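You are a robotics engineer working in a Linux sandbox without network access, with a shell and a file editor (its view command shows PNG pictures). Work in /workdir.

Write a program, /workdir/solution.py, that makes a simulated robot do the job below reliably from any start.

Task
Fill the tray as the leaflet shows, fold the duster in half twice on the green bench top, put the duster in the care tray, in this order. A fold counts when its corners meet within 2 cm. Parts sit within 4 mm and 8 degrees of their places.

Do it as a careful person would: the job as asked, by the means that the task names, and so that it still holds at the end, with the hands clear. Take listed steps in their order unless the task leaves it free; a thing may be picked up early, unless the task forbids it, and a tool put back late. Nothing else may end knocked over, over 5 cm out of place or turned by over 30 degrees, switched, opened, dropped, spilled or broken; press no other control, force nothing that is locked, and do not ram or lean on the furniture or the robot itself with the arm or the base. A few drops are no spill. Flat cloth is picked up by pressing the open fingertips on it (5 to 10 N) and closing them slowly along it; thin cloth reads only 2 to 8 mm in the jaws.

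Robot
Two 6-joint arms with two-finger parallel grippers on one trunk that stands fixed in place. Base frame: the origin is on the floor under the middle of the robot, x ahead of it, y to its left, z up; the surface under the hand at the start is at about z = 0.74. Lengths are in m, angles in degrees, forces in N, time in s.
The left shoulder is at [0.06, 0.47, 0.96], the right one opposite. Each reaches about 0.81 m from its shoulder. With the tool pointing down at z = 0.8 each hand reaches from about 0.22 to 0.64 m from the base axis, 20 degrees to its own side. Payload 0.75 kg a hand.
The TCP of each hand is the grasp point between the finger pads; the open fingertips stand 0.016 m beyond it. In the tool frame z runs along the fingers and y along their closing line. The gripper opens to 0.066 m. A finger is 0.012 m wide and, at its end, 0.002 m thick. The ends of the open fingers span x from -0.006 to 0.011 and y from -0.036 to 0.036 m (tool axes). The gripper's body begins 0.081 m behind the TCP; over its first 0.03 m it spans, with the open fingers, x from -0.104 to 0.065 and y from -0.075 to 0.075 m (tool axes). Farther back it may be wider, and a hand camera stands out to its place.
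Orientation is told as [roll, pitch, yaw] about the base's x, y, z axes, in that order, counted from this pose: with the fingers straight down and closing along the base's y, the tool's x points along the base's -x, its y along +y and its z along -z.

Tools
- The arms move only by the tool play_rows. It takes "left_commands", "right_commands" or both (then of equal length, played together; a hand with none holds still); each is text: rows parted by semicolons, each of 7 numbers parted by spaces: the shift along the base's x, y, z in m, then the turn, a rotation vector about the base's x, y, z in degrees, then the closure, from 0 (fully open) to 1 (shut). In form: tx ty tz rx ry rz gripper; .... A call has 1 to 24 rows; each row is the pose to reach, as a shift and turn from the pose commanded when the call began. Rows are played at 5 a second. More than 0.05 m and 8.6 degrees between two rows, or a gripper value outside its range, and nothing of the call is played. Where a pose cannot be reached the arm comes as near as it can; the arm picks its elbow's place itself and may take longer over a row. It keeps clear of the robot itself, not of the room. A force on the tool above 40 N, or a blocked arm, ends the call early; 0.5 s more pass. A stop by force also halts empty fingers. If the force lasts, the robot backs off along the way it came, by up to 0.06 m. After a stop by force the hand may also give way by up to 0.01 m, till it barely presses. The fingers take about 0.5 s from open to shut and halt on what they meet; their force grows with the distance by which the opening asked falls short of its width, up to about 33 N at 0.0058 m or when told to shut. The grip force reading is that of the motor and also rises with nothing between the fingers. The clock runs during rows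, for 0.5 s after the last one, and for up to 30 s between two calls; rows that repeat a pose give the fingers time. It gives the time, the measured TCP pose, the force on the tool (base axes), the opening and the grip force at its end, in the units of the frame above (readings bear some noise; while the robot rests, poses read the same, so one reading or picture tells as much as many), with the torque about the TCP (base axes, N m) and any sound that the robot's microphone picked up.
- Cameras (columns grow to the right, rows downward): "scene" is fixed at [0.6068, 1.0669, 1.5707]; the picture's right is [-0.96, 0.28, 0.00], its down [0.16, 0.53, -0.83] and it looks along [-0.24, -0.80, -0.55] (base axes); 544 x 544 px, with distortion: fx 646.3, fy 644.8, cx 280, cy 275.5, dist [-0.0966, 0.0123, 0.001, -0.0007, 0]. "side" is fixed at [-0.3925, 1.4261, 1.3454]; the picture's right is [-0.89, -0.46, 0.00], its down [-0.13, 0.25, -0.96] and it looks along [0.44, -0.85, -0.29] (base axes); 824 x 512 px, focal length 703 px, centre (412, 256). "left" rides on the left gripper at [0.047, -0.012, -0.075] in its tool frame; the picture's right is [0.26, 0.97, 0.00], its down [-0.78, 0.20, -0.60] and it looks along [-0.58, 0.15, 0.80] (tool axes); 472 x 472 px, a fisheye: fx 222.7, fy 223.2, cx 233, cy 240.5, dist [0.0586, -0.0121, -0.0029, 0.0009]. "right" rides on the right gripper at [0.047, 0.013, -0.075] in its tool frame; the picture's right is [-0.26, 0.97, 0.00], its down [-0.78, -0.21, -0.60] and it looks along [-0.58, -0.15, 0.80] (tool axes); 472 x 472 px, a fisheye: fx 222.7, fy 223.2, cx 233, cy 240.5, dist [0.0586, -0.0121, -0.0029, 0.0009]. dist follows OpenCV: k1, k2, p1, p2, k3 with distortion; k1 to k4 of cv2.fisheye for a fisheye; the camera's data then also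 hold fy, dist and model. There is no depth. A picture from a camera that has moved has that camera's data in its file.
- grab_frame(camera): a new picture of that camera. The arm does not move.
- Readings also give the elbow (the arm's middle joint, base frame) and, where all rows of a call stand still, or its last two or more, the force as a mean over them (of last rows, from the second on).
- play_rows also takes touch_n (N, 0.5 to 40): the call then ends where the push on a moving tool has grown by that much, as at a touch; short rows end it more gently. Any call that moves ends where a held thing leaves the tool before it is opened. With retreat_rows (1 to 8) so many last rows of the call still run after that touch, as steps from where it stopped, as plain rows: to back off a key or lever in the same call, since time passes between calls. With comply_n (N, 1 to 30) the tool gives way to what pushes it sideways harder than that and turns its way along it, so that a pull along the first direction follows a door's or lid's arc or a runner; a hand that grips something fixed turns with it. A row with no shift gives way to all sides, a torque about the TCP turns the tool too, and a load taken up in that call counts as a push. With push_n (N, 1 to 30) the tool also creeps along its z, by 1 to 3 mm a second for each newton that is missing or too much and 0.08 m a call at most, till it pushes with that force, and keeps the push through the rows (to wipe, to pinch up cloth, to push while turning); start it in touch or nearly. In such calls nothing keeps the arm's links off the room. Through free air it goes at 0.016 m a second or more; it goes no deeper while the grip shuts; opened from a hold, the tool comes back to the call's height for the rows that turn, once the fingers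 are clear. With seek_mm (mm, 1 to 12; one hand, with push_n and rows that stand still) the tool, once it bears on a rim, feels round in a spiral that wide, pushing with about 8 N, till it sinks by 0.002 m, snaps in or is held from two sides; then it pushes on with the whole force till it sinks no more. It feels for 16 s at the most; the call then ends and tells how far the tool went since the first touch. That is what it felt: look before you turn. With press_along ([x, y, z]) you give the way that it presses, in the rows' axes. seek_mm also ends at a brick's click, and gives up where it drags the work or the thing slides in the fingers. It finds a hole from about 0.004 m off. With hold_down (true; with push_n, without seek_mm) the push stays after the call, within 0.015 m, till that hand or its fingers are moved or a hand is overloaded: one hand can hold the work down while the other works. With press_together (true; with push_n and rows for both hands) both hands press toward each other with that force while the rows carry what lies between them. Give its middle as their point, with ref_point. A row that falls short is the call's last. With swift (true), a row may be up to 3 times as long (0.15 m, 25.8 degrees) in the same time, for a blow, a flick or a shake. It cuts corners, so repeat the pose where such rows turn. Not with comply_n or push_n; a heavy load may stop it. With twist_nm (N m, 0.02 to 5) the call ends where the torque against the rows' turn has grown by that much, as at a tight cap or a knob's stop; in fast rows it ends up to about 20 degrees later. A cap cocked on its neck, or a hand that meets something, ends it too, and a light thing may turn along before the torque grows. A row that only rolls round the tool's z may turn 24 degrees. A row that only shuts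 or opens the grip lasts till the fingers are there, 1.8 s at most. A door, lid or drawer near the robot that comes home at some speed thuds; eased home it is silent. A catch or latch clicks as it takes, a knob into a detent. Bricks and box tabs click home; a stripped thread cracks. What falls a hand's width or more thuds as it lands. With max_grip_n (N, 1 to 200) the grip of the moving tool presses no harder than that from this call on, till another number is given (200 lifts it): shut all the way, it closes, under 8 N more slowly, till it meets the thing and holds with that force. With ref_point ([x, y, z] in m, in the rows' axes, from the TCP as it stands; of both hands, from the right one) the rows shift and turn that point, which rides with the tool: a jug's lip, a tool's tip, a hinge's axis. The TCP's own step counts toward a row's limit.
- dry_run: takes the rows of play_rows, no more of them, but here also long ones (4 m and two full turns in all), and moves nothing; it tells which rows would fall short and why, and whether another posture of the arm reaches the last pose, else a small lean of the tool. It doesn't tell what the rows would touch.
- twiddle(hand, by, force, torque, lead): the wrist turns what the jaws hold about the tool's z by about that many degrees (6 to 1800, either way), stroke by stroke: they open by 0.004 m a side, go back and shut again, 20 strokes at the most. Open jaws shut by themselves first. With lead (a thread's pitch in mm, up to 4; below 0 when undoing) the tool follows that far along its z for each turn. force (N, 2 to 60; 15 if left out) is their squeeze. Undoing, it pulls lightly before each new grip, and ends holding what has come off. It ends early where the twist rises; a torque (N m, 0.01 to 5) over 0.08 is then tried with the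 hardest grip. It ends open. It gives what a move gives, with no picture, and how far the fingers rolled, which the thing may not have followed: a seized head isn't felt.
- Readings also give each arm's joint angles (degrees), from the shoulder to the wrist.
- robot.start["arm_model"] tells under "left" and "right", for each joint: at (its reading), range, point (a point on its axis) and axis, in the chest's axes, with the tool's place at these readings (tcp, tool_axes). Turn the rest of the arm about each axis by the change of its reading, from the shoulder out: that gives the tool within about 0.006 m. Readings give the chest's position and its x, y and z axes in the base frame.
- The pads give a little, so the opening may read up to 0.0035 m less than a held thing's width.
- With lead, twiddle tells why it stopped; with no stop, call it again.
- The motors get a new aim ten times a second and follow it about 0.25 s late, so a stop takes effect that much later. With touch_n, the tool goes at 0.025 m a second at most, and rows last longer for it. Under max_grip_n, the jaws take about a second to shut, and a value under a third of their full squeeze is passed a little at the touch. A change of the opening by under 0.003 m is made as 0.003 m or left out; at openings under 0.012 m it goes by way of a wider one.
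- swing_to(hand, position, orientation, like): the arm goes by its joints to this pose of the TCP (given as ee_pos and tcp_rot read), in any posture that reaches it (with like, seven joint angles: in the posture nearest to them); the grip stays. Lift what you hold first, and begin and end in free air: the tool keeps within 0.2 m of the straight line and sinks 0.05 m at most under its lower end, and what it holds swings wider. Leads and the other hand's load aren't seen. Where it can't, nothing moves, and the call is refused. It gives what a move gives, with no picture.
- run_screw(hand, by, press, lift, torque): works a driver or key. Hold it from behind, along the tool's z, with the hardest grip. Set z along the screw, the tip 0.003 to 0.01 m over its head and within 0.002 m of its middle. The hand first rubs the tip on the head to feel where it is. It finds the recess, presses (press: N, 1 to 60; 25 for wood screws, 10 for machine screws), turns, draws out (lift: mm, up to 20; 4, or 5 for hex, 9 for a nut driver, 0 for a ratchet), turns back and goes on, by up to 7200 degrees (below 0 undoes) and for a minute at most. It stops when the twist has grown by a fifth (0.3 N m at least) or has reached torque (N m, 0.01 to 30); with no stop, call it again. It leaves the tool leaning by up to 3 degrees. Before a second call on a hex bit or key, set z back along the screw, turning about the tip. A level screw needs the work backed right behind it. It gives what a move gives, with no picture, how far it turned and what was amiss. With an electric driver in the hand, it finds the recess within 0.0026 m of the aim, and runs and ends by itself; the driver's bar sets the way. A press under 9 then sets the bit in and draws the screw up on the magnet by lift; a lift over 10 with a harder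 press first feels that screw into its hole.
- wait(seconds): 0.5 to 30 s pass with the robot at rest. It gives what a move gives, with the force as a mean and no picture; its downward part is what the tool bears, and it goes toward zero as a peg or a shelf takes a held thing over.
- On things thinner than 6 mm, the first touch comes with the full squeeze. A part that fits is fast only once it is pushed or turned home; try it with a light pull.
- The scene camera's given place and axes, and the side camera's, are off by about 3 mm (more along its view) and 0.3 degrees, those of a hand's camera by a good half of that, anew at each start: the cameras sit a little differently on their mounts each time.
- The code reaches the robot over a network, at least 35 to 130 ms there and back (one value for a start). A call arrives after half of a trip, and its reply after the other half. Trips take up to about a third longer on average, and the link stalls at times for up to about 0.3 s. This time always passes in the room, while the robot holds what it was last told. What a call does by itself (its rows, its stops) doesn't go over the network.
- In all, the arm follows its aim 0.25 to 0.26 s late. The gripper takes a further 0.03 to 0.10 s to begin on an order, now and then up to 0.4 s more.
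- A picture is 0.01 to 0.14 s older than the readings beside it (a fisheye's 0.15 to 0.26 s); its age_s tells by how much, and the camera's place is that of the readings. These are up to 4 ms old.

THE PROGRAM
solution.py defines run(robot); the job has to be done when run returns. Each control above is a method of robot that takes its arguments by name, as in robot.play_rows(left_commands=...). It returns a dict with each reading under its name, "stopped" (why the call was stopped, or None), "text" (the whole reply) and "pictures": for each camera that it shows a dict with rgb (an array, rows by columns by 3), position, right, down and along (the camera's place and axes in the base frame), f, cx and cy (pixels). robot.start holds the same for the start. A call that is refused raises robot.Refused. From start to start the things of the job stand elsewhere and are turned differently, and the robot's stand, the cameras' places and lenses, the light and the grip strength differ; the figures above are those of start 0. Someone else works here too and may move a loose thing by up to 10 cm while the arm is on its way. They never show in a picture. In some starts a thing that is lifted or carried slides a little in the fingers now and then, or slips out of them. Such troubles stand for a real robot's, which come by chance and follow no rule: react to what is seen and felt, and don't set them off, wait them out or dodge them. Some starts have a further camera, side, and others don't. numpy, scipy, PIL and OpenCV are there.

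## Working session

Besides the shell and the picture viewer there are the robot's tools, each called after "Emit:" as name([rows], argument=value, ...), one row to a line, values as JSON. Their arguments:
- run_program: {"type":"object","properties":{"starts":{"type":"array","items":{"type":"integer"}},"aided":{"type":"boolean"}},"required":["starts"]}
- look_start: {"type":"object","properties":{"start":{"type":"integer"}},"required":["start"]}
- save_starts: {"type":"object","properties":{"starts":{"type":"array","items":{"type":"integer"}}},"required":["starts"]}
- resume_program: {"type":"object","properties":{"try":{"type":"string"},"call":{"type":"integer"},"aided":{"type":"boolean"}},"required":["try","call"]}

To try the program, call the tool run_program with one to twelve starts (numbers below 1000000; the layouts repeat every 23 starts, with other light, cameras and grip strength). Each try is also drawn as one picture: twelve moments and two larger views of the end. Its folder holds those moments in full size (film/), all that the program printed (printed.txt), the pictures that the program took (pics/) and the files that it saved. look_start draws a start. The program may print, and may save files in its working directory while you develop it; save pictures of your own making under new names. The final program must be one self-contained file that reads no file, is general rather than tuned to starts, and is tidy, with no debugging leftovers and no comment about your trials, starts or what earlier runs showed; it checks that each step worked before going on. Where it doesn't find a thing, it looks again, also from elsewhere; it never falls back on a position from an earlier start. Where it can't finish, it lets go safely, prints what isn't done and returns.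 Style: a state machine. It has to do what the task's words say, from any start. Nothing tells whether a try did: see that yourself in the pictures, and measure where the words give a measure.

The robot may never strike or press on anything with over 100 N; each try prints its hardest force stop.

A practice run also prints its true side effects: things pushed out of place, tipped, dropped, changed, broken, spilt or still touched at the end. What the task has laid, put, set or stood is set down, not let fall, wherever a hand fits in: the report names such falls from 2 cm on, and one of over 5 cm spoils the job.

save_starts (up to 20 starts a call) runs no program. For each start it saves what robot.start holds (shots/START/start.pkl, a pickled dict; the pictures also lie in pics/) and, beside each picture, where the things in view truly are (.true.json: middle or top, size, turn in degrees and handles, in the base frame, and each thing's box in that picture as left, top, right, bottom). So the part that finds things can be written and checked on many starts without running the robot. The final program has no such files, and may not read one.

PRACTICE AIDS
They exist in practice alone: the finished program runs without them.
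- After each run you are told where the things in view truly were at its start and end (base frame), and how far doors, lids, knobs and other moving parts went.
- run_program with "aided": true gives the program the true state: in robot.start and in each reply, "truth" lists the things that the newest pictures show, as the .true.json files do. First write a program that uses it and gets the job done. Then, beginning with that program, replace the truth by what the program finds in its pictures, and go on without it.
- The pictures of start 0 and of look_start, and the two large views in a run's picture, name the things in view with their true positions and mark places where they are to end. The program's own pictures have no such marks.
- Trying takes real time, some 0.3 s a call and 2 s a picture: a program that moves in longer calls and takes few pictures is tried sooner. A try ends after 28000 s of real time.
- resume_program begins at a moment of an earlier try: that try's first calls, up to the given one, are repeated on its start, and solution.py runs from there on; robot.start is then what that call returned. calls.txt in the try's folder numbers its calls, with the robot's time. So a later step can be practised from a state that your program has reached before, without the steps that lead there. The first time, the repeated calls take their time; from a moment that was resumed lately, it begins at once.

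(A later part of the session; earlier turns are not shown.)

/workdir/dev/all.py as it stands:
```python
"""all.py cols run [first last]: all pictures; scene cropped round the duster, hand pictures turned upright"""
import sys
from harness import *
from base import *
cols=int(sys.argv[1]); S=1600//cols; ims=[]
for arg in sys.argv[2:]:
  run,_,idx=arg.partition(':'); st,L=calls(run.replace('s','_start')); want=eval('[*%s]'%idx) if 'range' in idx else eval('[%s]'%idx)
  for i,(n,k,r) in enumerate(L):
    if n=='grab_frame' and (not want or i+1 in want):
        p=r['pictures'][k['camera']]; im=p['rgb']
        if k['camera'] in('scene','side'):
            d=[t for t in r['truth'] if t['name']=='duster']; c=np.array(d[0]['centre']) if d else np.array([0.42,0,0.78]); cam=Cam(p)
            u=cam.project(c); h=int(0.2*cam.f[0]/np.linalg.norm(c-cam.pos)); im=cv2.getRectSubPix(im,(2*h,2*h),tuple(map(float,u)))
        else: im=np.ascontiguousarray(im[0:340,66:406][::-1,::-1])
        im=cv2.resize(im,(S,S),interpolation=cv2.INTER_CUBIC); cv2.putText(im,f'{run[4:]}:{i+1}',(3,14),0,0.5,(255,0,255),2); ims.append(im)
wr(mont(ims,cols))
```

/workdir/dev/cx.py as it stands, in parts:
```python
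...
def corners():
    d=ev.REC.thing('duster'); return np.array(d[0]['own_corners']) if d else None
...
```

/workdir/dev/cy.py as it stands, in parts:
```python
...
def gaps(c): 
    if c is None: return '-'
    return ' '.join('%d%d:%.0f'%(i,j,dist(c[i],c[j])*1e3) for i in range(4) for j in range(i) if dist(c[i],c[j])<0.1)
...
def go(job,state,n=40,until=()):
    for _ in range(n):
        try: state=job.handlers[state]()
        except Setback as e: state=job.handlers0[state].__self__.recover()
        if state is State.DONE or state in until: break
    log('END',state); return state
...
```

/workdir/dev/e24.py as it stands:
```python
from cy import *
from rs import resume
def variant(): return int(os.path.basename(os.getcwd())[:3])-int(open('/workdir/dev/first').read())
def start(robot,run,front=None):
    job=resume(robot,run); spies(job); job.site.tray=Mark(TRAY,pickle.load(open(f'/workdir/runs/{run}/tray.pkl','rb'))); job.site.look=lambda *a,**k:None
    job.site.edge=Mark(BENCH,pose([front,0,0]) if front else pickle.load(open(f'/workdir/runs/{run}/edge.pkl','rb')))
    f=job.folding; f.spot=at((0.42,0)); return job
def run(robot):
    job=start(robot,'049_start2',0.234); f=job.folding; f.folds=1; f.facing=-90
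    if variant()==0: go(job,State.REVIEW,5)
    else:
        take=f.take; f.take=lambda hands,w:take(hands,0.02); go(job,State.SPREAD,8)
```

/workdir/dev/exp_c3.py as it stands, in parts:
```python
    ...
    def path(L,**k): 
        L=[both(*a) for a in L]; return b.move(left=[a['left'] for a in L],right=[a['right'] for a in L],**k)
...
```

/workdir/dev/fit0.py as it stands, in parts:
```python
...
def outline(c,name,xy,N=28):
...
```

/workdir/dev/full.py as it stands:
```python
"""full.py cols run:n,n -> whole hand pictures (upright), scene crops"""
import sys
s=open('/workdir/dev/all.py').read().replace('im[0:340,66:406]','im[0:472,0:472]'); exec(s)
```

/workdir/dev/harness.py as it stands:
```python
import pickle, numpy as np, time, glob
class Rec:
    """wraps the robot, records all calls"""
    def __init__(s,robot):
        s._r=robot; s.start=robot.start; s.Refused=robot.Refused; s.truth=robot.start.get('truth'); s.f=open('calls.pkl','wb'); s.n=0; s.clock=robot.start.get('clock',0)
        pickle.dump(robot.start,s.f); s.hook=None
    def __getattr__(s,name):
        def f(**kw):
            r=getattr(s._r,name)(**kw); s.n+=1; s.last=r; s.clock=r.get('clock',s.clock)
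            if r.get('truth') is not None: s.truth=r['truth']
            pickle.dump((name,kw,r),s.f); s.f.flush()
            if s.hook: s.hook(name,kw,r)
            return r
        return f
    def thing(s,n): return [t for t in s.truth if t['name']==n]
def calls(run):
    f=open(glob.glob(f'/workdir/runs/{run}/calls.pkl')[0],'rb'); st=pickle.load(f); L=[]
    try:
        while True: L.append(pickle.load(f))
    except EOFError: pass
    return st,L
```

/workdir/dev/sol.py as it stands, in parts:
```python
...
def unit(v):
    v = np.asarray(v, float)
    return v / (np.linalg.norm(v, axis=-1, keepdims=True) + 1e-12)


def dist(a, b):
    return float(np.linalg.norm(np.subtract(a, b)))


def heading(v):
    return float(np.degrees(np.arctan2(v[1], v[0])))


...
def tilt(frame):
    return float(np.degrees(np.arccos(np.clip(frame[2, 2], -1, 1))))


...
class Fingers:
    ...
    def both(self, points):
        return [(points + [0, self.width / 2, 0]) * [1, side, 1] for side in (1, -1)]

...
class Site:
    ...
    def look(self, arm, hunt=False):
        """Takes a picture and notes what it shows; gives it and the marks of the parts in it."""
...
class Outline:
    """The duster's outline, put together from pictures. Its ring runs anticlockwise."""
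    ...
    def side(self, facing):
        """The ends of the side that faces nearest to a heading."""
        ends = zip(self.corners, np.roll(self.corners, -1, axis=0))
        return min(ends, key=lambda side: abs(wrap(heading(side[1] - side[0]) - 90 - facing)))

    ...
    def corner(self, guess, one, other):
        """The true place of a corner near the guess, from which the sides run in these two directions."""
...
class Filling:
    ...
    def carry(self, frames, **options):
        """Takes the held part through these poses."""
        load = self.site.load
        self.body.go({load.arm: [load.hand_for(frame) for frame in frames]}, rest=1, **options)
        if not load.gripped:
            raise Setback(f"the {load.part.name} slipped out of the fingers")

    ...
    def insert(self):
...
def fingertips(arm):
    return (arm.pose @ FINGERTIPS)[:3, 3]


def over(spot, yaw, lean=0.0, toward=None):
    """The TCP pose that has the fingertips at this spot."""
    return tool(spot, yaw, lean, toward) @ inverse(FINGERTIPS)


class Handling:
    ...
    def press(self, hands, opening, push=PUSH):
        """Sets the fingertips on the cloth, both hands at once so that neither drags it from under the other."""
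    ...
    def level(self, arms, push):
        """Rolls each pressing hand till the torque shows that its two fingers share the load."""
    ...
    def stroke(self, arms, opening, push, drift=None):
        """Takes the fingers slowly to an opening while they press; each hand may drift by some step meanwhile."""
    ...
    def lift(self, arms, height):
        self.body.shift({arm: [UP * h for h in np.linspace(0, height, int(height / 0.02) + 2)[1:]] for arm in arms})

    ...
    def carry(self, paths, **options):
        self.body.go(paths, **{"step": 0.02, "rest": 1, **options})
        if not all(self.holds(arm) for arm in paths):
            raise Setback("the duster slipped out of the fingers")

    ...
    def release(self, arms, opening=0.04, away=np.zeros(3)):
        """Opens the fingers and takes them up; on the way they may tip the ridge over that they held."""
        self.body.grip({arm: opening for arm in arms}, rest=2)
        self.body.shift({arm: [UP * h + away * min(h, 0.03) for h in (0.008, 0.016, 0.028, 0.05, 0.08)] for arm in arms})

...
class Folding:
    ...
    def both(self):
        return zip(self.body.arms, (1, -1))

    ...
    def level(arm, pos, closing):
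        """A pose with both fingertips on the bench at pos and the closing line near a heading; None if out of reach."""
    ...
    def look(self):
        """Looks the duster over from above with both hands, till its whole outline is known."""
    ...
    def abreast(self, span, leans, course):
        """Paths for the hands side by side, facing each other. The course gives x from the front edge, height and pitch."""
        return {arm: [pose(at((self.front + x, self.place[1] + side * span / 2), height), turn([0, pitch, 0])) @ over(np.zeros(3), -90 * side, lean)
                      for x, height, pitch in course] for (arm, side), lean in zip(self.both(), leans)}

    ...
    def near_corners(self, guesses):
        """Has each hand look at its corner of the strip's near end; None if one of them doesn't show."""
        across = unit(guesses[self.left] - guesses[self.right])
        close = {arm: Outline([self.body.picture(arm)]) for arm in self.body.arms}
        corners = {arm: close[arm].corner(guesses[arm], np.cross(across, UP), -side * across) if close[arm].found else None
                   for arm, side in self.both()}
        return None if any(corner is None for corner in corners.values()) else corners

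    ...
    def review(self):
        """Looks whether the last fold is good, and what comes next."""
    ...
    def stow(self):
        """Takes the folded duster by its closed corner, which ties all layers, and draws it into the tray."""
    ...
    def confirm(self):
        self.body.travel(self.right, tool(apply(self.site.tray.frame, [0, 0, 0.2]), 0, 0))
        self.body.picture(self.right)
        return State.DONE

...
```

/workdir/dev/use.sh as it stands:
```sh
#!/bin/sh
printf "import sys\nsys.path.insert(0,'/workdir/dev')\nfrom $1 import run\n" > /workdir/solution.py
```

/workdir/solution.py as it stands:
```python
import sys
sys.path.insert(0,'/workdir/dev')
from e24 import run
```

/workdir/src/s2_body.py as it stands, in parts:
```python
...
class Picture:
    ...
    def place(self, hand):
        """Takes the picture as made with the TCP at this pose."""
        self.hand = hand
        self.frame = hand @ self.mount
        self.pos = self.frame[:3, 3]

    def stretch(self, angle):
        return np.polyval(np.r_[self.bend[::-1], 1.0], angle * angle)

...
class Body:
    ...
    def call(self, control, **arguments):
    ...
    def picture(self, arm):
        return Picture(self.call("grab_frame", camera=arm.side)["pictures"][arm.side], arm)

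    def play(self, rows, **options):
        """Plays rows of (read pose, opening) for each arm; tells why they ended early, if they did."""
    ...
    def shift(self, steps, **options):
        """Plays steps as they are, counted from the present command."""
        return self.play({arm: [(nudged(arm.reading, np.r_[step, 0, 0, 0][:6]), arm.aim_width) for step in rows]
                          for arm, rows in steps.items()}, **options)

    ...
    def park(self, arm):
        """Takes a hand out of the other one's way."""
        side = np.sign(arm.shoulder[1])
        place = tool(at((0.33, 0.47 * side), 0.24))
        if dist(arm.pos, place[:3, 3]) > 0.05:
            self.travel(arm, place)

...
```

```bash
cd /workdir && grep -v come_down runs/057_start2/log.txt | cut -c1-190;  grep -v "come_down\|TRUE" runs/058_start2/log.txt | cut -c1-150; python3 dev/full.py 4 057s2:$(python3 - <<'E'
import sys; sys.path.insert(0,'/workdir/dev')
from harness import calls
st,L=calls('057_start2'); print(','.join(str(i+1) for i,c in enumerate(L) if c[0]=='grab_frame' and c[1]['camera']!='scene' and i>12))
E
)
```

```text
0 429 REVIEW
3 430   TRUE look ('(256 61 749) (543 81 742) (542 85 741) (253 57 741)', 0.49, 0.755)
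3 430    look area 0.52 stray 7 fit 11 cuts [ 2.  4. 10.  6.] front 234 quad [273. -79. 570. -65. 557.  87. 260.  62.] GAPS 21:4 30:9
3 430 REFOLD
6 433   TRUE near ('(256 61 749) (543 81 742) (542 85 741) (253 57 741)', 0.49, 0.755)
6 433    near_corners [261.  56.] [272. -76.]
6 433    press [292.  35.]-85/26 [300. -61.]-265/34
17 453      stop stopped in row 5 (right hand): the held thing left the tool; the commanded pose is now the measured one
20 460   TRUE pinched ('(269 59 754) (516 99 742) (514 102 741) (267 50 741)', 0.44, 0.774)
20 460    pinch left 2.4 [293.  31. 759.] right 3.0 [304. -60. 756.] GAPS 21:4 30:16
24 465   TRUE hanging ('(292 77 1014) (309 73 779) (298 85 777) (288 65 998)', 0.07, 1.033)
24 465    stretch span 95 of 97 pull 7.8 widths 2.4 3.0 GAPS 21:16 30:20
28 473   TRUE near ('(344 80 812) (287 79 745) (289 82 745) (340 71 787)', 0.24, 0.837)
28 473    near_corners [291.  80.] [282. -67.]
31 475   TRUE near ('(329 81 784) (287 79 745) (289 82 745) (327 73 759)', 0.23, 0.813)
31 475    near_corners [292.  80.] [281. -66.]
35 480   TRUE placed ('(291 80 745) (278 81 747) (280 84 748) (284 58 746)', 0.24, 0.762)
35 480    tips [314.  50. 747.] [305. -43. 747.] GAPS 10:13 20:12 21:4 30:23 31:24 32:26
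37 483 REVIEW
40 485   TRUE look ('(279 83 747) (275 84 743) (276 86 743) (275 56 744)', 0.24, 0.764)
40 485    look area 0.25 stray 4 fit 11 cuts [4. 6. 6. 2.] front 234 quad [270. -63. 413. -70. 420.  85. 281.  84.] GAPS 10:6 20:6 21:2 30:27 31:28 32:30
40 485 STOW
43 495    press [395. -49.]40/15
57 519   TRUE pinched ('(278 50 747) (274 53 743) (275 55 744) (277 22 745)', 0.21, 0.77)
57 519    pinch right 3.0 [390. -52. 750.] GAPS 10:6 20:7 21:2 30:28 31:31 32:33
61 529 CONFIRM
64 532   TRUE end ('(378 -300 753) (387 -281 751) (388 -283 751) (366 -318 751)', 0.25, 0.777)
64 532    confirm GAPS 10:21 20:20 21:2 30:22 31:43 32:41
64 532 END State.DONE
0 429 SPREAD
3 430    look area 0.51 stray 7 fit 147 cuts [ 2.  4. 10.  5.] front 234 quad [273. -79. 570. -65. 557.  88. 260.  61.] GAPS 21:4 30:9
3 430    choose_pair apart 293
3 430 HANG
4 433    press [537. -53.]-63/40 [302. -64.]-266/0
12 447 SETBACK the fingers missed the duster
14 451 SPREAD
17 454    look area 0.52 stray 7 fit 141 cuts [8. 4. 9. 5.] front 234 quad [287. -90. 585. -56. 564.  92. 268.  56.] GAPS 21:2 30:9
17 454    choose_pair apart 298
17 454 HANG
18 456    press [552. -45.]-53/40 [314. -68.]-268/0
28 476 SETBACK the fingers missed the duster
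30 480 SPREAD
33 483    look area 0.52 stray 7 fit 140 cuts [ 4.  5. 10.  4.] front 234 quad [304. -96. 600. -45. 572. 101. 278.  50.] GAPS 21:2 30:9
33 483    choose_pair apart 299
33 483 HANG
34 485    press [566. -36.]-52/42 [330. -76.]-264/0
43 502 SETBACK the fingers missed the duster
45 506 SPREAD
48 509    look area 0.52 stray 6 fit 139 cuts [4. 5. 8. 5.] front 234 quad [ 319. -100.  613.  -36.  578.  108.  287.   45.] GAPS 21:2 30:9
48 509    choose_pair apart 297
48 509 HANG
49 511    press [579. -28.]-50/42 [346. -79.]-260/0
58 529 SETBACK the fingers missed the duster
60 533 END State.SPREAD
```

View /workdir/dev/a.png

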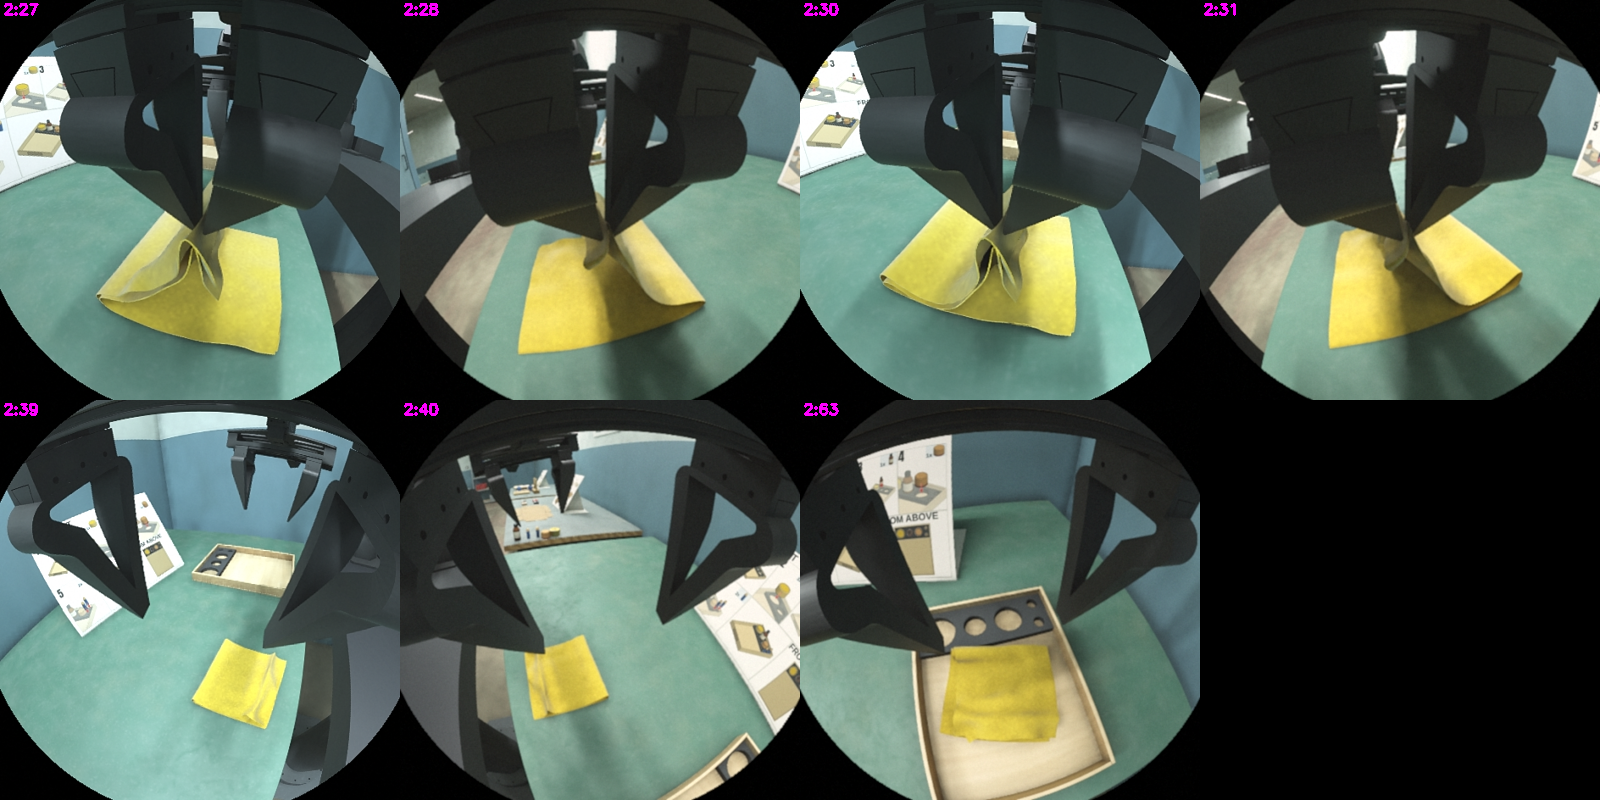

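```bash
cd /workdir && for r in 040_start12 048_* 049_start7 049_start8 050_start2 051_start2 052_start2 056_start2; do d=$(ls -d runs/$r); echo "== $d"; grep -h "TRUE\|aim\|touch" $d/log.txt | tail -11 | cut -c1-150 | sed 's/TRUE//; s/  */ /g'; done
```

```text
== runs/040_start12
19 465 turned ('(551 80 746) (260 46 750) (253 42 750) (542 79 744)', 0.48, 0.76)
37 498 pinched ('(531 76 746) (292 46 746) (291 47 748) (518 76 742)', 0.39, 0.775)
42 505 out ('(210 48 772) (186 56 789) (177 59 792) (201 52 787)', 0.06, 0.936)
44 510 laid ('(283 55 741) (300 62 753) (302 64 754) (302 61 742)', 0.25, 0.772)
47 514 fold ('(283 56 741) (300 64 754) (303 65 754) (302 62 742)', 0.26, 0.769)
== runs/048_start12
21 341 pinched ('(562 133 741) (564 -145 741) (342 -164 741) (333 125 741)', 0.77, 0.775)
27 347 hanging ('(194 138 796) (190 -133 802) (187 -151 799) (194 140 797)', 0.09, 0.94)
33 358 look ('(301 141 747) (298 -138 757) (300 -150 760) (303 137 746)', 0.48, 0.761)
52 392 look ('(539 79 747) (259 41 756) (250 38 759) (535 76 746)', 0.48, 0.761)
55 394 aim [393.3727 61.7683 740. ] -81.3 [411.2761 -54.8674 740. ] -261.3
64 410 touch [393.4866 61.5166 745.1434] [411.2824 -54.3141 745.2336]
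68 422 pinched ('(514 72 748) (284 51 754) (279 50 757) (506 72 744)', 0.39, 0.777)
75 430 hanging ('(215 45 782) (185 45 787) (182 69 800) (201 54 792)', 0.06, 0.938)
81 440 look ('(286 52 741) (291 48 756) (304 69 743) (305 62 741)', 0.28, 0.759)
100 484 pinched ('(296 38 741) (302 33 758) (314 54 746) (314 48 741)', 0.25, 0.765)
107 497 end ('(356 -299 745) (359 -306 763) (375 -291 752) (372 -291 745)', 0.26, 0.765)
== runs/049_start7
248 459 pinched ('(289 -143 741) (513 -118 741) (495 175 744) (273 151 745)', 0.78, 0.78)
253 464 hanging ('(210 -128 792) (216 -122 790) (214 171 795) (203 161 796)', 0.11, 0.935)
259 476 look ('(300 -133 741) (299 -127 741) (298 167 748) (299 160 746)', 0.47, 0.771)
280 512 look ('(243 65 741) (249 67 741) (540 105 748) (532 103 747)', 0.47, 0.772)
283 514 aim [398.1185 85.865 740. ] -81.9 [413.8141 -24.8128 740. ] -261.9
291 527 touch [398.57 84.0197 744.3402] [414.8268 -23.1898 744.7166]
297 537 pinched ('(276 73 742) (280 70 741) (518 89 747) (492 93 746)', 0.37, 0.778)
303 543 hanging ('(203 81 793) (204 82 790) (205 62 780) (211 74 804)', 0.07, 0.938)
309 554 look ('(298 89 742) (297 90 741) (287 70 741) (312 82 741)', 0.25, 0.774)
328 585 pinched ('(313 74 743) (313 76 741) (302 57 741) (326 69 741)', 0.24, 0.775)
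335 597 end ('(401 -193 749) (400 -192 746) (384 -202 745) (414 -196 745)', 0.24, 0.785)
== runs/049_start8
182 320 pinched ('(455 184 741) (225 115 743) (283 -156 741) (506 -102 741)', 0.78, 0.779)
189 327 hanging ('(210 145 795) (194 119 776) (199 -155 793) (202 -139 794)', 0.08, 0.939)
195 337 look ('(302 151 745) (281 125 743) (299 -153 741) (298 -139 741)', 0.5, 0.753)
212 369 look ('(551 77 745) (524 97 744) (246 59 741) (260 61 741)', 0.5, 0.754)
215 371 aim [396.8615 63.8755 740. ] -84.6 [407.4797 -47.4242 740. ] -264.6
222 382 touch [397.1563 62.8843 745.8169] [406.9452 -46.3221 744.5239]
226 392 pinched ('(527 68 745) (491 93 742) (277 43 741) (290 45 741)', 0.4, 0.774)
233 399 hanging ('(204 31 776) (201 59 809) (189 46 779) (195 33 775)', 0.08, 0.936)
239 410 look ('(288 26 741) (321 59 741) (290 41 742) (289 25 742)', 0.27, 0.768)
257 446 pinched ('(299 8 741) (330 42 741) (301 22 742) (300 6 742)', 0.24, 0.775)
264 459 end ('(351 -328 745) (389 -304 745) (357 -315 748) (353 -329 746)', 0.25, 0.785)
== runs/050_start2
3 430 look ('(256 61 749) (543 81 742) (542 85 741) (253 57 741)', 0.49, 0.755)
18 458 pinched ('(272 62 747) (524 80 742) (523 84 741) (271 57 741)', 0.44, 0.775)
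22 463 hanging ('(296 70 1004) (301 50 771) (300 47 762) (300 65 996)', 0.05, 1.035)
24 468 drawn ('(430 63 818) (247 48 748) (239 34 748) (433 59 808)', 0.36, 0.854)
26 470 back ('(338 63 799) (244 48 748) (237 34 748) (341 60 789)', 0.29, 0.832)
== runs/051_start2
3 430 look ('(256 61 749) (543 81 742) (542 85 741) (253 57 741)', 0.49, 0.755)
6 432 aim [410.4337 59.8541 740. ] -84.9 [420.6936 -54.1163 740. ] -264.9
12 441 touch [411.4395 60.1103 745.4145] [420.3182 -53.1244 744.6305]
16 453 pinched 3.0 2.7 span 107 ('(285 59 746) (505 82 742) (506 84 741) (276 49 741)', 0.39, 0.794)
18 455 up ('(383 68 747) (401 69 759) (402 71 749) (371 45 741)', 0.08, 0.891)
20 458 gap ('(198 61 790) (208 63 801) (209 63 791) (196 36 761)', 0.08, 0.934)
22 463 laid ('(294 71 746) (307 71 741) (299 69 742) (267 40 741)', 0.24, 0.775)
27 469 look ('(291 70 748) (305 71 741) (297 69 743) (266 40 741)', 0.26, 0.772)
== runs/052_start2
3 430 look ('(256 61 749) (543 81 742) (542 85 741) (253 57 741)', 0.49, 0.755)
6 432 aim [410.3823 59.9186 740. ] -84.9 [420.6293 -54.0926 740. ] -264.9
14 452 pinched 1.9 2.2 span 105 ('(274 52 747) (524 74 742) (536 72 741) (261 38 741)', 0.44, 0.79)
16 454 up ('(359 57 743) (439 62 746) (459 59 741) (336 9 741)', 0.18, 0.885)
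18 456 gap ('(204 55 777) (222 46 782) (235 34 754) (199 -25 731)', 0.1, 0.927)
20 461 laid ('(286 62 743) (388 22 741) (364 37 740) (234 -18 741)', 0.27, 0.775)
25 467 look ('(282 63 745) (387 24 741) (363 38 741) (232 -16 741)', 0.28, 0.775)
== runs/056_start2
3 430 look ('(256 61 749) (543 81 742) (542 85 741) (253 57 741)', 0.49, 0.755)
6 432 aim [408.9327 75.8995 740. ] -84.9 [422.064 -70.2838 740. ] -264.9
17 456 pinched 1.9 2.7 span 88 ('(280 67 749) (519 87 742) (518 90 741) (272 60 741)', 0.43, 0.777)
21 460 gap ('(198 76 783) (214 77 792) (210 89 786) (202 58 761)', 0.08, 0.923)
24 465 laid ('(287 84 747) (290 81 741) (291 88 742) (265 60 741)', 0.26, 0.763)
29 471 look ('(284 83 748) (289 81 741) (289 88 742) (264 59 741)', 0.27, 0.76)
```

```bash
cd /workdir && cat > dev/e25.py <<'E'
from e24 import *
def T(job,tag,idx,F):
    job.body.call('grab_frame',camera='scene'); c=corners(); L=job.body.left; t=fingertips(L)
    log('   ',tag,'w %.1f'%(L.width*1e3),*['%d:%s'%(i,((c[i]-t)@F*1e3).round()) for i in idx],'gap %.0f'%(dist(*c[list(idx)])*1e3))
def trial(job,end,closing,w,outer,rim,lean=0,push=10):
    """closing: 0 along the strip, 90 across, 45 diagonal; outer: how far the outer finger is inside the cloth; rim: sideways inset"""
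    f=job.folding; b=job.body; H=f.hands; L=b.left; f.look()
    a,bb=f.outline.side(90); c=bb if end==0 else a; u=unit((a-bb) if end==0 else (bb-a)); v=np.cross(UP,unit(bb-a)); idx=(0,3) if end==0 else (1,2); F=np.array([u,v,UP]).T
    b.park(b.right); b.go({L:[over(c+0.04*u+UP*0.09,-90,15)]},rest=2); c=Outline([b.picture(L)]).corner(c,u,v)
    d={0:u,90:v,45:unit(u+v)}[closing]; spot=c+d*(outer+w/2)+{0:v*rim,90:u*rim,45:0}[closing]
    h=f.level(L,spot,heading(d)) if not lean else over(spot,heading(v),lean); log('TRIAL',end,closing,w,outer,rim,'yaw %.0f lean %.0f'%(heading(h[:3,1])-90,180-tilt(h)))
    H.press({L:h},w,push); T(job,'pressed',idx,F); H.stroke([L],0,push); T(job,'shut   ',idx,F); b.picture(L)
    H.lift([L],0.08); T(job,'lifted ',idx,F); b.picture(L)
    b.shift({L:[UP*(BENCH_Z+0.004-fingertips(L)[2])*s for s in(.25,.5,.75,1,1)]}); T(job,'down   ',idx,F)
    H.level([L],4); H.stroke([L],w+0.005,4,{L:d*w/2}); T(job,'ironed ',idx,F); b.picture(L); H.lift([L],0.06)
def run(robot):
    job=start(robot,'049_start2',0.234); f=job.folding; f.folds=1
    for t in [[(0,90,0.045,-0.005,0.014),(1,90,0.045,-0.005,0.014)],[(0,0,0.045,-0.005,0.016),(1,0,0.045,-0.005,0.016)],[(0,0,0.066,0.005,0.016),(1,45,0.05,0.0,0)]][variant()]: trial(job,*t)
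E
echo 59 > dev/first; dev/use.sh e25; cd dev && python3 -c "import e25"
```

```text
(no output)
```

Emit:
resume_program(try="049_start2", call=238, aided=true)

```text
start 2: the program ran to its end; ended at 511 s after 64 calls; force stops 0; side effects: none; picture: runs/059_start2/film.png
truly, at the start (base frame, m): wax tin middle [0.373, 0.182, 0.755], turned -125.0 degrees; oil bottle middle [0.438, 0.375, 0.782], turned 150.0 degrees; cork sanding block middle [0.313, 0.087, 0.757], turned -139.0 degrees; filler stick middle [0.493, 0.36, 0.766], turned 43.0 degrees; filler stick middle [0.366, 0.28, 0.766], turned -172.0 degrees; duster middle [0.561, 0.245, 0.756], its own corners [[0.537, 0.364, 0.743], [0.53, 0.267, 0.744], [0.646, 0.152, 0.741], [0.54, 0.263, 0.787]], 20% lying open; green bench top top [0.608, -0.05, 0.74], turned -90.0 degrees; care tray top [0.391, -0.375, 0.744], turned -90.0 degrees
truly, at the end (base frame, m): wax tin middle [0.484, 0.742, 0.755], turned -81.0 degrees; oil bottle middle [0.297, 0.745, 0.782], turned 165.0 degrees; cork sanding block middle [0.435, 0.725, 0.757], turned -84.0 degrees; filler stick middle [0.352, 0.745, 0.766], turned 55.0 degrees; filler stick middle [0.399, 0.746, 0.766], turned -141.0 degrees; duster middle [0.405, 0.001, 0.744], its own corners [[0.261, 0.036, 0.767], [0.53, 0.073, 0.749], [0.533, 0.073, 0.749], [0.257, 0.03, 0.741]], 48% lying open; green bench top top [0.608, -0.05, 0.74], turned -90.0 degrees; care tray top [0.391, -0.375, 0.744], turned -90.0 degrees; care tray middle [0.428, -0.375, 0.755], turned -90.0 degrees; leaflet middle [0.795, -0.157, 0.873], turned -103.0 degrees
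```

Emit:
resume_program(try="049_start2", call=238, aided=true)

```text
start 2: the program ran to its end; ended at 511 s after 66 calls; force stops 0; side effects: none; picture: runs/060_start2/film.png
truly, at the start (base frame, m): wax tin middle [0.373, 0.182, 0.755], turned -125.0 degrees; oil bottle middle [0.438, 0.375, 0.782], turned 150.0 degrees; cork sanding block middle [0.313, 0.087, 0.757], turned -139.0 degrees; filler stick middle [0.493, 0.36, 0.766], turned 43.0 degrees; filler stick middle [0.366, 0.28, 0.766], turned -172.0 degrees; duster middle [0.561, 0.245, 0.756], its own corners [[0.537, 0.364, 0.743], [0.53, 0.267, 0.744], [0.646, 0.152, 0.741], [0.54, 0.263, 0.787]], 20% lying open; green bench top top [0.608, -0.05, 0.74], turned -90.0 degrees; care tray top [0.391, -0.375, 0.744], turned -90.0 degrees
truly, at the end (base frame, m): wax tin middle [0.484, 0.742, 0.755], turned -81.0 degrees; oil bottle middle [0.297, 0.745, 0.782], turned 165.0 degrees; cork sanding block middle [0.435, 0.725, 0.757], turned -84.0 degrees; filler stick middle [0.352, 0.745, 0.766], turned 55.0 degrees; filler stick middle [0.399, 0.746, 0.766], turned -141.0 degrees; duster middle [0.398, 0.016, 0.743], its own corners [[0.261, 0.074, 0.76], [0.513, 0.086, 0.746], [0.52, 0.093, 0.746], [0.257, 0.07, 0.741]], 48% lying open; green bench top top [0.608, -0.05, 0.74], turned -90.0 degrees; care tray top [0.391, -0.375, 0.744], turned -90.0 degrees; care tray middle [0.428, -0.375, 0.755], turned -90.0 degrees; leaflet middle [0.795, -0.157, 0.873], turned -103.0 degrees
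```

Emit:
resume_program(try="049_start2", call=238, aided=true)

```text
start 2: the program ran to its end; ended at 503 s after 58 calls; force stops 0; side effects: care cloth is still touched; picture: runs/061_start2/film.png
truly, at the start (base frame, m): wax tin middle [0.373, 0.182, 0.755], turned -125.0 degrees; oil bottle middle [0.438, 0.375, 0.782], turned 150.0 degrees; cork sanding block middle [0.313, 0.087, 0.757], turned -139.0 degrees; filler stick middle [0.493, 0.36, 0.766], turned 43.0 degrees; filler stick middle [0.366, 0.28, 0.766], turned -172.0 degrees; duster middle [0.561, 0.245, 0.756], its own corners [[0.537, 0.364, 0.743], [0.53, 0.267, 0.744], [0.646, 0.152, 0.741], [0.54, 0.263, 0.787]], 20% lying open; green bench top top [0.608, -0.05, 0.74], turned -90.0 degrees; care tray top [0.391, -0.375, 0.744], turned -90.0 degrees
truly, at the end (base frame, m): wax tin middle [0.484, 0.742, 0.755], turned -81.0 degrees; oil bottle middle [0.297, 0.745, 0.782], turned 165.0 degrees; cork sanding block middle [0.435, 0.725, 0.757], turned -84.0 degrees; filler stick middle [0.352, 0.745, 0.766], turned 55.0 degrees; filler stick middle [0.399, 0.746, 0.766], turned -141.0 degrees; duster middle [0.434, 0.038, 0.745], its own corners [[0.307, 0.096, 0.741], [0.526, 0.081, 0.779], [0.529, 0.079, 0.788], [0.314, 0.067, 0.741]], 45% lying open; green bench top top [0.608, -0.05, 0.74], turned -90.0 degrees; care tray top [0.391, -0.375, 0.744], turned -90.0 degrees; care tray middle [0.428, -0.375, 0.755], turned -90.0 degrees; leaflet middle [0.795, -0.157, 0.873], turned -103.0 degrees
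```

```bash
cd /workdir; grep -h "TRIAL\| w \|stop" runs/059*/log.txt runs/060*/log.txt runs/061*/log.txt | cut -c1-120 | sed 's/  */ /g'
```

```text
6 436 TRIAL 0 90 0.045 -0.005 0.014 yaw 5 lean 0
20 458 pressed w 44.3 0:[-20. -22. 7.] 3:[-23. -19. -2.] gap 10
22 465 shut w 7.3 0:[-11. 0. 25.] 3:[-20. -6. -2.] gap 29
25 467 lifted w 2.4 0:[-9. 0. 33.] 3:[-20. -3. -1.] gap 36
28 469 down w 2.4 0:[-9. -1. 33.] 3:[-20. -3. -1.] gap 36
32 473 ironed w 50.0 0:[-21. 9. 36.] 3:[-20. 22. 1.] gap 37
40 484 TRIAL 1 90 0.045 -0.005 0.014 yaw 10 lean 14
50 500 pressed w 43.7 1:[ -3. -17. -1.] 2:[ -4. -19. -2.] gap 2
52 502 shut w 7.8 1:[-1. -4. 4.] 2:[-4. -4. -0.] gap 5
55 504 lifted w 3.0 1:[-1. -2. 4.] 2:[-4. -2. -0.] gap 5
58 505 down w 3.0 1:[-0. -3. 4.] 2:[-4. -2. -0.] gap 6
62 510 ironed w 49.4 1:[ -9. -10. 8.] 2:[-12. -9. 8.] gap 3
6 436 TRIAL 0 0 0.045 -0.005 0.016 yaw -85 lean 0
17 451 pressed w 45.1 0:[-20. -20. 7.] 3:[-25. -18. -1.] gap 9
19 460 shut w 8.1 0:[ -2. -21. 25.] 3:[ -9. -15. -2.] gap 29
22 461 lifted w 2.4 0:[ -9. -14. 28.] 3:[ -6. -15. -1.] gap 29
25 463 down w 2.4 0:[-10. -15. 27.] 3:[ -7. -14. -2.] gap 29
29 467 ironed w 50.0 0:[ 4. -26. 21.] 3:[ -1. -26. 1.] gap 21
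37 478 TRIAL 1 0 0.045 -0.005 0.016 yaw -85 lean 16
51 497 pressed w 44.8 1:[ -6. -14. 1.] 2:[ -7. -17. -0.] gap 3
53 501 shut w 2.7 1:[ 5. -7. 7.] 2:[ 7. -5. 12.] gap 5
56 502 lifted w 2.4 1:[ 6. -7. 8.] 2:[ 6. -4. 13.] gap 6
59 504 down w 2.4 1:[ 6. -6. 8.] 2:[ 6. -4. 12.] gap 4
64 509 ironed w 49.7 1:[ 14. -13. 5.] 2:[ 10. -24. 3.] gap 13
6 436 TRIAL 0 0 0.066 0.005 0.016 yaw -85 lean 0
14 448 pressed w 65.6 0:[-42. -21. -2.] 3:[-45. -17. -3.] gap 5
16 456 shut w 5.9 0:[-17. -21. -2.] 3:[-32. -17. -2.] gap 15
19 458 lifted w 3.0 0:[-15. -23. -8.] 3:[-12. -20. -30.] gap 22
22 459 down w 3.0 0:[-16. -23. -6.] 3:[-16. -16. -20.] gap 16
25 463 ironed w 65.1 0:[-33. -21. -0.] 3:[-21. -4. -2.] gap 21
33 474 TRIAL 1 45 0.05 0.0 0 yaw -42 lean 14
45 491 pressed w 49.7 1:[ -7. -16. -1.] 2:[ -7. -19. -2.] gap 3
47 495 shut w 2.4 1:[ 5. 1. 14.] 2:[2. 3. 7.] gap 8
50 496 lifted w 2.4 1:[ 4. 0. 13.] 2:[2. 3. 7.] gap 7
53 498 down w 2.4 1:[ 5. 1. 13.] 2:[3. 3. 7.] gap 7
56 502 ironed w 54.5 1:[ 8. 3. 26.] 2:[-6. 8. 23.] gap 15
```

```bash
cd /workdir && cat > dev/e26.py <<'E'
from e24 import *
def true(job): job.body.call('grab_frame',camera='scene'); return corners()
def trial(job,spot,u,v,push,per,lean,w=0.066):
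    f=job.folding; b=job.body; H=f.hands; L=b.left
    h=over(spot,heading(v),lean); H.press({L:h},w,push); c0=true(job); t0=fingertips(L)
    for _ in range(3):
        n=int(L.width/per)+1
        if not b.play({L:[(L.reading,L.width*(1-s)) for s in np.r_[np.arange(1,n+1)/n,1,1]]},push_n=push,press_along=DOWN): break
    c1=true(job); d=(c1-c0)@u*1e3; w1=L.width; dr=(fingertips(L)-t0)*1e3
    b.picture(L); H.lift([L],0.03); d2=(true(job)-c0)@u*1e3
    log('TRIAL push %d per %.0f lean %d: near %.0f/%.0f far %.0f/%.0f w %.1f; lifted near %.0f/%.0f far %.0f/%.0f w %.1f drift %s'%(push,per*1e3,lean,d[0],d[3],d[1],d[2],w1*1e3,d2[0],d2[3],d2[1],d2[2],L.width*1e3,dr.round()))
    b.shift({L:[UP*(BENCH_Z+0.004-fingertips(L)[2])*s for s in(.5,1,1)]}); H.level([L],8); H.stroke([L],w,8); H.lift([L],0.06)
def run(robot):
    job=start(robot,'049_start2',0.234); f=job.folding; f.folds=1; f.look(); job.body.park(job.body.right)
    a,bb=f.outline.side(90); u=unit(a-bb); v=np.cross(UP,-u); m=(a+bb)/2+0.022*v
    job.body.go({job.body.left:[over(m+UP*0.1,heading(v),10)]})
    for k,t in zip((0,-0.075,0.075),[[(20,0.008,0),(10,0.07,0),(5,0.008,0)],[(10,0.008,0),(28,0.008,0),(10,0.003,0)],[(20,0.07,0),(10,0.008,30),(20,0.008,30)]][variant()]): trial(job,m+k*u,u,v,*t[:2],max(t[2],14*(k>0)))
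E
echo 62 > dev/first; dev/use.sh e26; cd dev && python3 -c "import e26"
```

```text
(no output)
```

Emit:
resume_program(try="049_start2", call=238, aided=true)

```text
start 2: the program ran to its end; ended at 508 s after 60 calls; force stops 0; side effects: none; picture: runs/062_start2/film.png
truly, at the start (base frame, m): wax tin middle [0.373, 0.182, 0.755], turned -125.0 degrees; oil bottle middle [0.438, 0.375, 0.782], turned 150.0 degrees; cork sanding block middle [0.313, 0.087, 0.757], turned -139.0 degrees; filler stick middle [0.493, 0.36, 0.766], turned 43.0 degrees; filler stick middle [0.366, 0.28, 0.766], turned -172.0 degrees; duster middle [0.561, 0.245, 0.756], its own corners [[0.537, 0.364, 0.743], [0.53, 0.267, 0.744], [0.646, 0.152, 0.741], [0.54, 0.263, 0.787]], 20% lying open; green bench top top [0.608, -0.05, 0.74], turned -90.0 degrees; care tray top [0.391, -0.375, 0.744], turned -90.0 degrees
truly, at the end (base frame, m): wax tin middle [0.484, 0.742, 0.755], turned -81.0 degrees; oil bottle middle [0.297, 0.745, 0.782], turned 165.0 degrees; cork sanding block middle [0.435, 0.725, 0.757], turned -84.0 degrees; filler stick middle [0.352, 0.745, 0.766], turned 55.0 degrees; filler stick middle [0.399, 0.746, 0.766], turned -141.0 degrees; duster middle [0.394, 0.019, 0.745], its own corners [[0.268, 0.073, 0.75], [0.477, 0.114, 0.755], [0.481, 0.118, 0.754], [0.254, 0.063, 0.741]], 45% lying open; green bench top top [0.608, -0.05, 0.74], turned -90.0 degrees; care tray top [0.391, -0.375, 0.744], turned -90.0 degrees; care tray middle [0.428, -0.375, 0.755], turned -90.0 degrees; leaflet middle [0.795, -0.157, 0.873], turned -103.0 degrees
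```

Emit:
resume_program(try="049_start2", call=238, aided=true)

```text
start 2: the program ran to its end; ended at 525 s after 63 calls; force stops 0; side effects: none; picture: runs/063_start2/film.png
truly, at the start (base frame, m): wax tin middle [0.373, 0.182, 0.755], turned -125.0 degrees; oil bottle middle [0.438, 0.375, 0.782], turned 150.0 degrees; cork sanding block middle [0.313, 0.087, 0.757], turned -139.0 degrees; filler stick middle [0.493, 0.36, 0.766], turned 43.0 degrees; filler stick middle [0.366, 0.28, 0.766], turned -172.0 degrees; duster middle [0.561, 0.245, 0.756], its own corners [[0.537, 0.364, 0.743], [0.53, 0.267, 0.744], [0.646, 0.152, 0.741], [0.54, 0.263, 0.787]], 20% lying open; green bench top top [0.608, -0.05, 0.74], turned -90.0 degrees; care tray top [0.391, -0.375, 0.744], turned -90.0 degrees
truly, at the end (base frame, m): wax tin middle [0.484, 0.742, 0.755], turned -81.0 degrees; oil bottle middle [0.297, 0.745, 0.782], turned 165.0 degrees; cork sanding block middle [0.435, 0.725, 0.757], turned -84.0 degrees; filler stick middle [0.352, 0.745, 0.766], turned 55.0 degrees; filler stick middle [0.399, 0.746, 0.766], turned -141.0 degrees; duster middle [0.385, 0.025, 0.745], its own corners [[0.264, 0.092, 0.749], [0.47, 0.108, 0.757], [0.482, 0.107, 0.75], [0.247, 0.08, 0.741]], 45% lying open; green bench top top [0.608, -0.05, 0.74], turned -90.0 degrees; care tray top [0.391, -0.375, 0.744], turned -90.0 degrees; care tray middle [0.428, -0.375, 0.755], turned -90.0 degrees; leaflet middle [0.795, -0.157, 0.873], turned -103.0 degrees
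```

Emit:
resume_program(try="049_start2", call=238, aided=true)

```text
start 2: the program ran to its end; ended at 508 s after 55 calls; force stops 0; side effects: none; picture: runs/064_start2/film.png
truly, at the start (base frame, m): wax tin middle [0.373, 0.182, 0.755], turned -125.0 degrees; oil bottle middle [0.438, 0.375, 0.782], turned 150.0 degrees; cork sanding block middle [0.313, 0.087, 0.757], turned -139.0 degrees; filler stick middle [0.493, 0.36, 0.766], turned 43.0 degrees; filler stick middle [0.366, 0.28, 0.766], turned -172.0 degrees; duster middle [0.561, 0.245, 0.756], its own corners [[0.537, 0.364, 0.743], [0.53, 0.267, 0.744], [0.646, 0.152, 0.741], [0.54, 0.263, 0.787]], 20% lying open; green bench top top [0.608, -0.05, 0.74], turned -90.0 degrees; care tray top [0.391, -0.375, 0.744], turned -90.0 degrees
truly, at the end (base frame, m): wax tin middle [0.484, 0.742, 0.755], turned -81.0 degrees; oil bottle middle [0.297, 0.745, 0.782], turned 165.0 degrees; cork sanding block middle [0.435, 0.725, 0.757], turned -84.0 degrees; filler stick middle [0.352, 0.745, 0.766], turned 55.0 degrees; filler stick middle [0.399, 0.746, 0.766], turned -141.0 degrees; duster middle [0.4, 0.012, 0.744], its own corners [[0.276, 0.073, 0.753], [0.509, 0.105, 0.741], [0.497, 0.106, 0.741], [0.261, 0.064, 0.741]], 46% lying open; green bench top top [0.608, -0.05, 0.74], turned -90.0 degrees; care tray top [0.391, -0.375, 0.744], turned -90.0 degrees; care tray middle [0.428, -0.375, 0.755], turned -90.0 degrees; leaflet middle [0.795, -0.157, 0.873], turned -103.0 degrees
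```

```bash
cd /workdir; grep -h "TRIAL\| w \|stop" runs/062*/log.txt runs/063*/log.txt runs/064*/log.txt | cut -c1-150 | sed 's/  */ /g'
```

```text
19 454 TRIAL push 20 per 8 lean 0: near 42/37 far -33/-33 w 3.0; lifted near 31/26 far -40/-40 w 3.0 drift [ 4. -2. 0.]
35 473 TRIAL push 10 per 70 lean 0: near 31/29 far -27/-30 w 8.9; lifted near 30/27 far -35/-37 w 3.0 drift [ 0. -1. -0.]
54 500 TRIAL push 5 per 8 lean 14: near 14/14 far -21/-5 w 3.0; lifted near 14/14 far -23/-8 w 2.7 drift [-1. -1. -0.]
18 452 TRIAL push 10 per 8 lean 0: near 41/33 far -37/-35 w 2.7; lifted near 35/27 far -41/-38 w 2.7 drift [ 1. -1. 0.]
38 482 TRIAL push 28 per 8 lean 0: near 36/33 far -22/-23 w 7.3; lifted near 32/29 far -26/-26 w 4.9 drift [ 0. -6. -0.]
57 516 TRIAL push 10 per 3 lean 14: near 10/10 far -11/-6 w 4.3; lifted near 10/10 far -19/-14 w 3.5 drift [ 2. 0. -0.]
18 451 TRIAL push 20 per 70 lean 0: near 33/30 far -34/-33 w 9.7; lifted near 29/22 far -42/-39 w 3.2 drift [ 0. -3. -0.]
33 472 TRIAL push 10 per 8 lean 30: near 39/39 far -22/-25 w 3.0; lifted near 30/31 far -22/-24 w 3.0 drift [ 1. -3. -0.]
51 501 TRIAL push 20 per 8 lean 30: near 18/17 far -13/-15 w 5.4; lifted near 19/18 far -22/-26 w 2.7 drift [ 4. -2. 0.]
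```

```bash
cd /workdir && cat > dev/e27.py <<'E'
from e24 import *
def T(job,tag):
    job.body.call('grab_frame',camera='scene'); c=corners(); t=fingertips(job.body.left)
    log('  T',tag,(t*1e3).round(),*['%s'%((q-t)*1e3).round() for q in c],gaps(c))
def refold(job,opening=0.05,rim=0.006,inset=0.02,pin=True,shoot=0.022,push=12,leans=(20,38),still=1):
    self=job.folding; body, hands, arms = self.body, self.hands, self.body.arms; L,R=arms
    insets={L:inset,R:0.012}
    def beside(corners, ahead, height, out=0.0):
        across = unit(corners[L] - corners[R])
        return {arm: over(corners[arm] + ahead * np.cross(across, UP) + (out- side * insets[arm]) * across + UP * height, heading(-side * across), lean) for (arm, side), lean in zip(self.both(), leans)}
    corners = dict(zip(arms, self.outline.side(180)))
    body.go({arm: [hand] for arm, hand in beside(corners, 0.05, 0.09).items()}, rest=2)
    corners = self.near_corners(corners); across = corners[L] - corners[R]; u=np.cross(unit(across),UP)
    H=beside(corners, rim + opening / 2, 0); hands.press(H,opening,push); T(job,'pressed')
    hands.stroke(H,0,push,{arm: 0.005 * side * unit(across)-still*u*opening/2 for arm, side in self.both()}); hands.lift(H,0.03); T(job,'pinched %.1f'%(L.width*1e3))
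    span = dist(fingertips(L), fingertips(R))
    hands.carry(self.abreast(span, leans, [(0.08, 0.12, 0), (0.08, 0.28, 0)]), step=0.03)
    span = hands.stretch(dist(across, 0) - sum(insets.values())); T(job,'hanging')
    course = [(-0.03, 0.28), (-0.03, 0.18), (0.04, 0.175), (0.12, 0.145), (0.22, 0.1), (0.255, 0.09), (0.19, 0.1), (0.13, 0.08)]
    hands.carry(self.abreast(span, leans, [(x, height, 0) for x, height in course]), step=0.02, rest=2)
    corners = {arm: at((self.front + 0.05, self.place[1] + side * (span / 2 + insets[arm]))) for arm, side in self.both()}
    def aims():
        spare = (dist(*corners.values()) - span - sum(insets.values())) * unit(corners[L] - corners[R])
        return {L: corners[L] - 0.1 * spare, R: corners[R] + 0.9 * spare}
    corners = self.near_corners(corners) or corners
    hands.carry({arm: [hand] for arm, hand in beside(aims(), 0.045, 0.05).items()}, step=0.012, rest=2)
    corners = self.near_corners(corners) or corners; A=aims(); end=(rim+0.003 if pin else rim+opening/2-0.005)-0.008
    P=[beside(A,end-s,h,s) for s,h in((shoot,0.045),(shoot,0.026),(shoot/2,0.011),(0,0.003))]
    hands.carry({a:[p[a] for p in P[:2]] for a in arms},step=0.012); T(job,'over'); body.picture(L)
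    hands.carry({a:[p[a] for p in P[2:]] for a in arms},step=0.006)
    body.shift({arm: [(P[-1][arm][:3, 3] - arm.pos) * share for share in (0.5, 1, 1)] for arm in arms}); T(job,'placed'); body.picture(L)
    if pin:
        hands.level(arms,4); hands.stroke(arms,opening+0.005,4,{a:u*opening/2 for a in arms}); T(job,'ironed'); body.picture(L); hands.lift(arms,0.06)
    else: hands.release(arms, 0.016)
    self.folds, self.facing, self.spot = 2, 0.0, at((self.front + 0.12, self.place[1])); self.review()
def run(robot):
    job=start(robot,'049_start2',0.234); f=job.folding; f.folds=1; f.look()
    [lambda:refold(job),lambda:refold(job,0.04,0.009,0.018,False,still=0)][variant()](); f.stow(); f.confirm()
E
echo 65 > dev/first; dev/use.sh e27; cd dev && python3 -c "import e27"
```

```text
(no output)
```

Emit:
resume_program(try="049_start2", call=238, aided=true)

```text
start 2: the program ran to its end; ended at 527 s after 68 calls; force stops 0; side effects: none; picture: runs/065_start2/film.png
truly, at the start (base frame, m): wax tin middle [0.373, 0.182, 0.755], turned -125.0 degrees; oil bottle middle [0.438, 0.375, 0.782], turned 150.0 degrees; cork sanding block middle [0.313, 0.087, 0.757], turned -139.0 degrees; filler stick middle [0.493, 0.36, 0.766], turned 43.0 degrees; filler stick middle [0.366, 0.28, 0.766], turned -172.0 degrees; duster middle [0.561, 0.245, 0.756], its own corners [[0.537, 0.364, 0.743], [0.53, 0.267, 0.744], [0.646, 0.152, 0.741], [0.54, 0.263, 0.787]], 20% lying open; green bench top top [0.608, -0.05, 0.74], turned -90.0 degrees; care tray top [0.391, -0.375, 0.744], turned -90.0 degrees
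truly, at the end (base frame, m): wax tin middle [0.484, 0.742, 0.755], turned -81.0 degrees; oil bottle middle [0.297, 0.745, 0.782], turned 165.0 degrees; cork sanding block middle [0.435, 0.725, 0.757], turned -84.0 degrees; filler stick middle [0.352, 0.745, 0.766], turned 55.0 degrees; filler stick middle [0.399, 0.746, 0.766], turned -141.0 degrees; duster middle [0.423, -0.362, 0.749], its own corners [[0.359, -0.271, 0.754], [0.402, -0.29, 0.745], [0.395, -0.298, 0.746], [0.357, -0.266, 0.748]], 30% lying open; green bench top top [0.608, -0.05, 0.74], turned -90.0 degrees; care tray top [0.391, -0.375, 0.744], turned -90.0 degrees; care tray middle [0.428, -0.375, 0.755], turned -90.0 degrees; leaflet middle [0.795, -0.157, 0.873], turned -103.0 degrees
```

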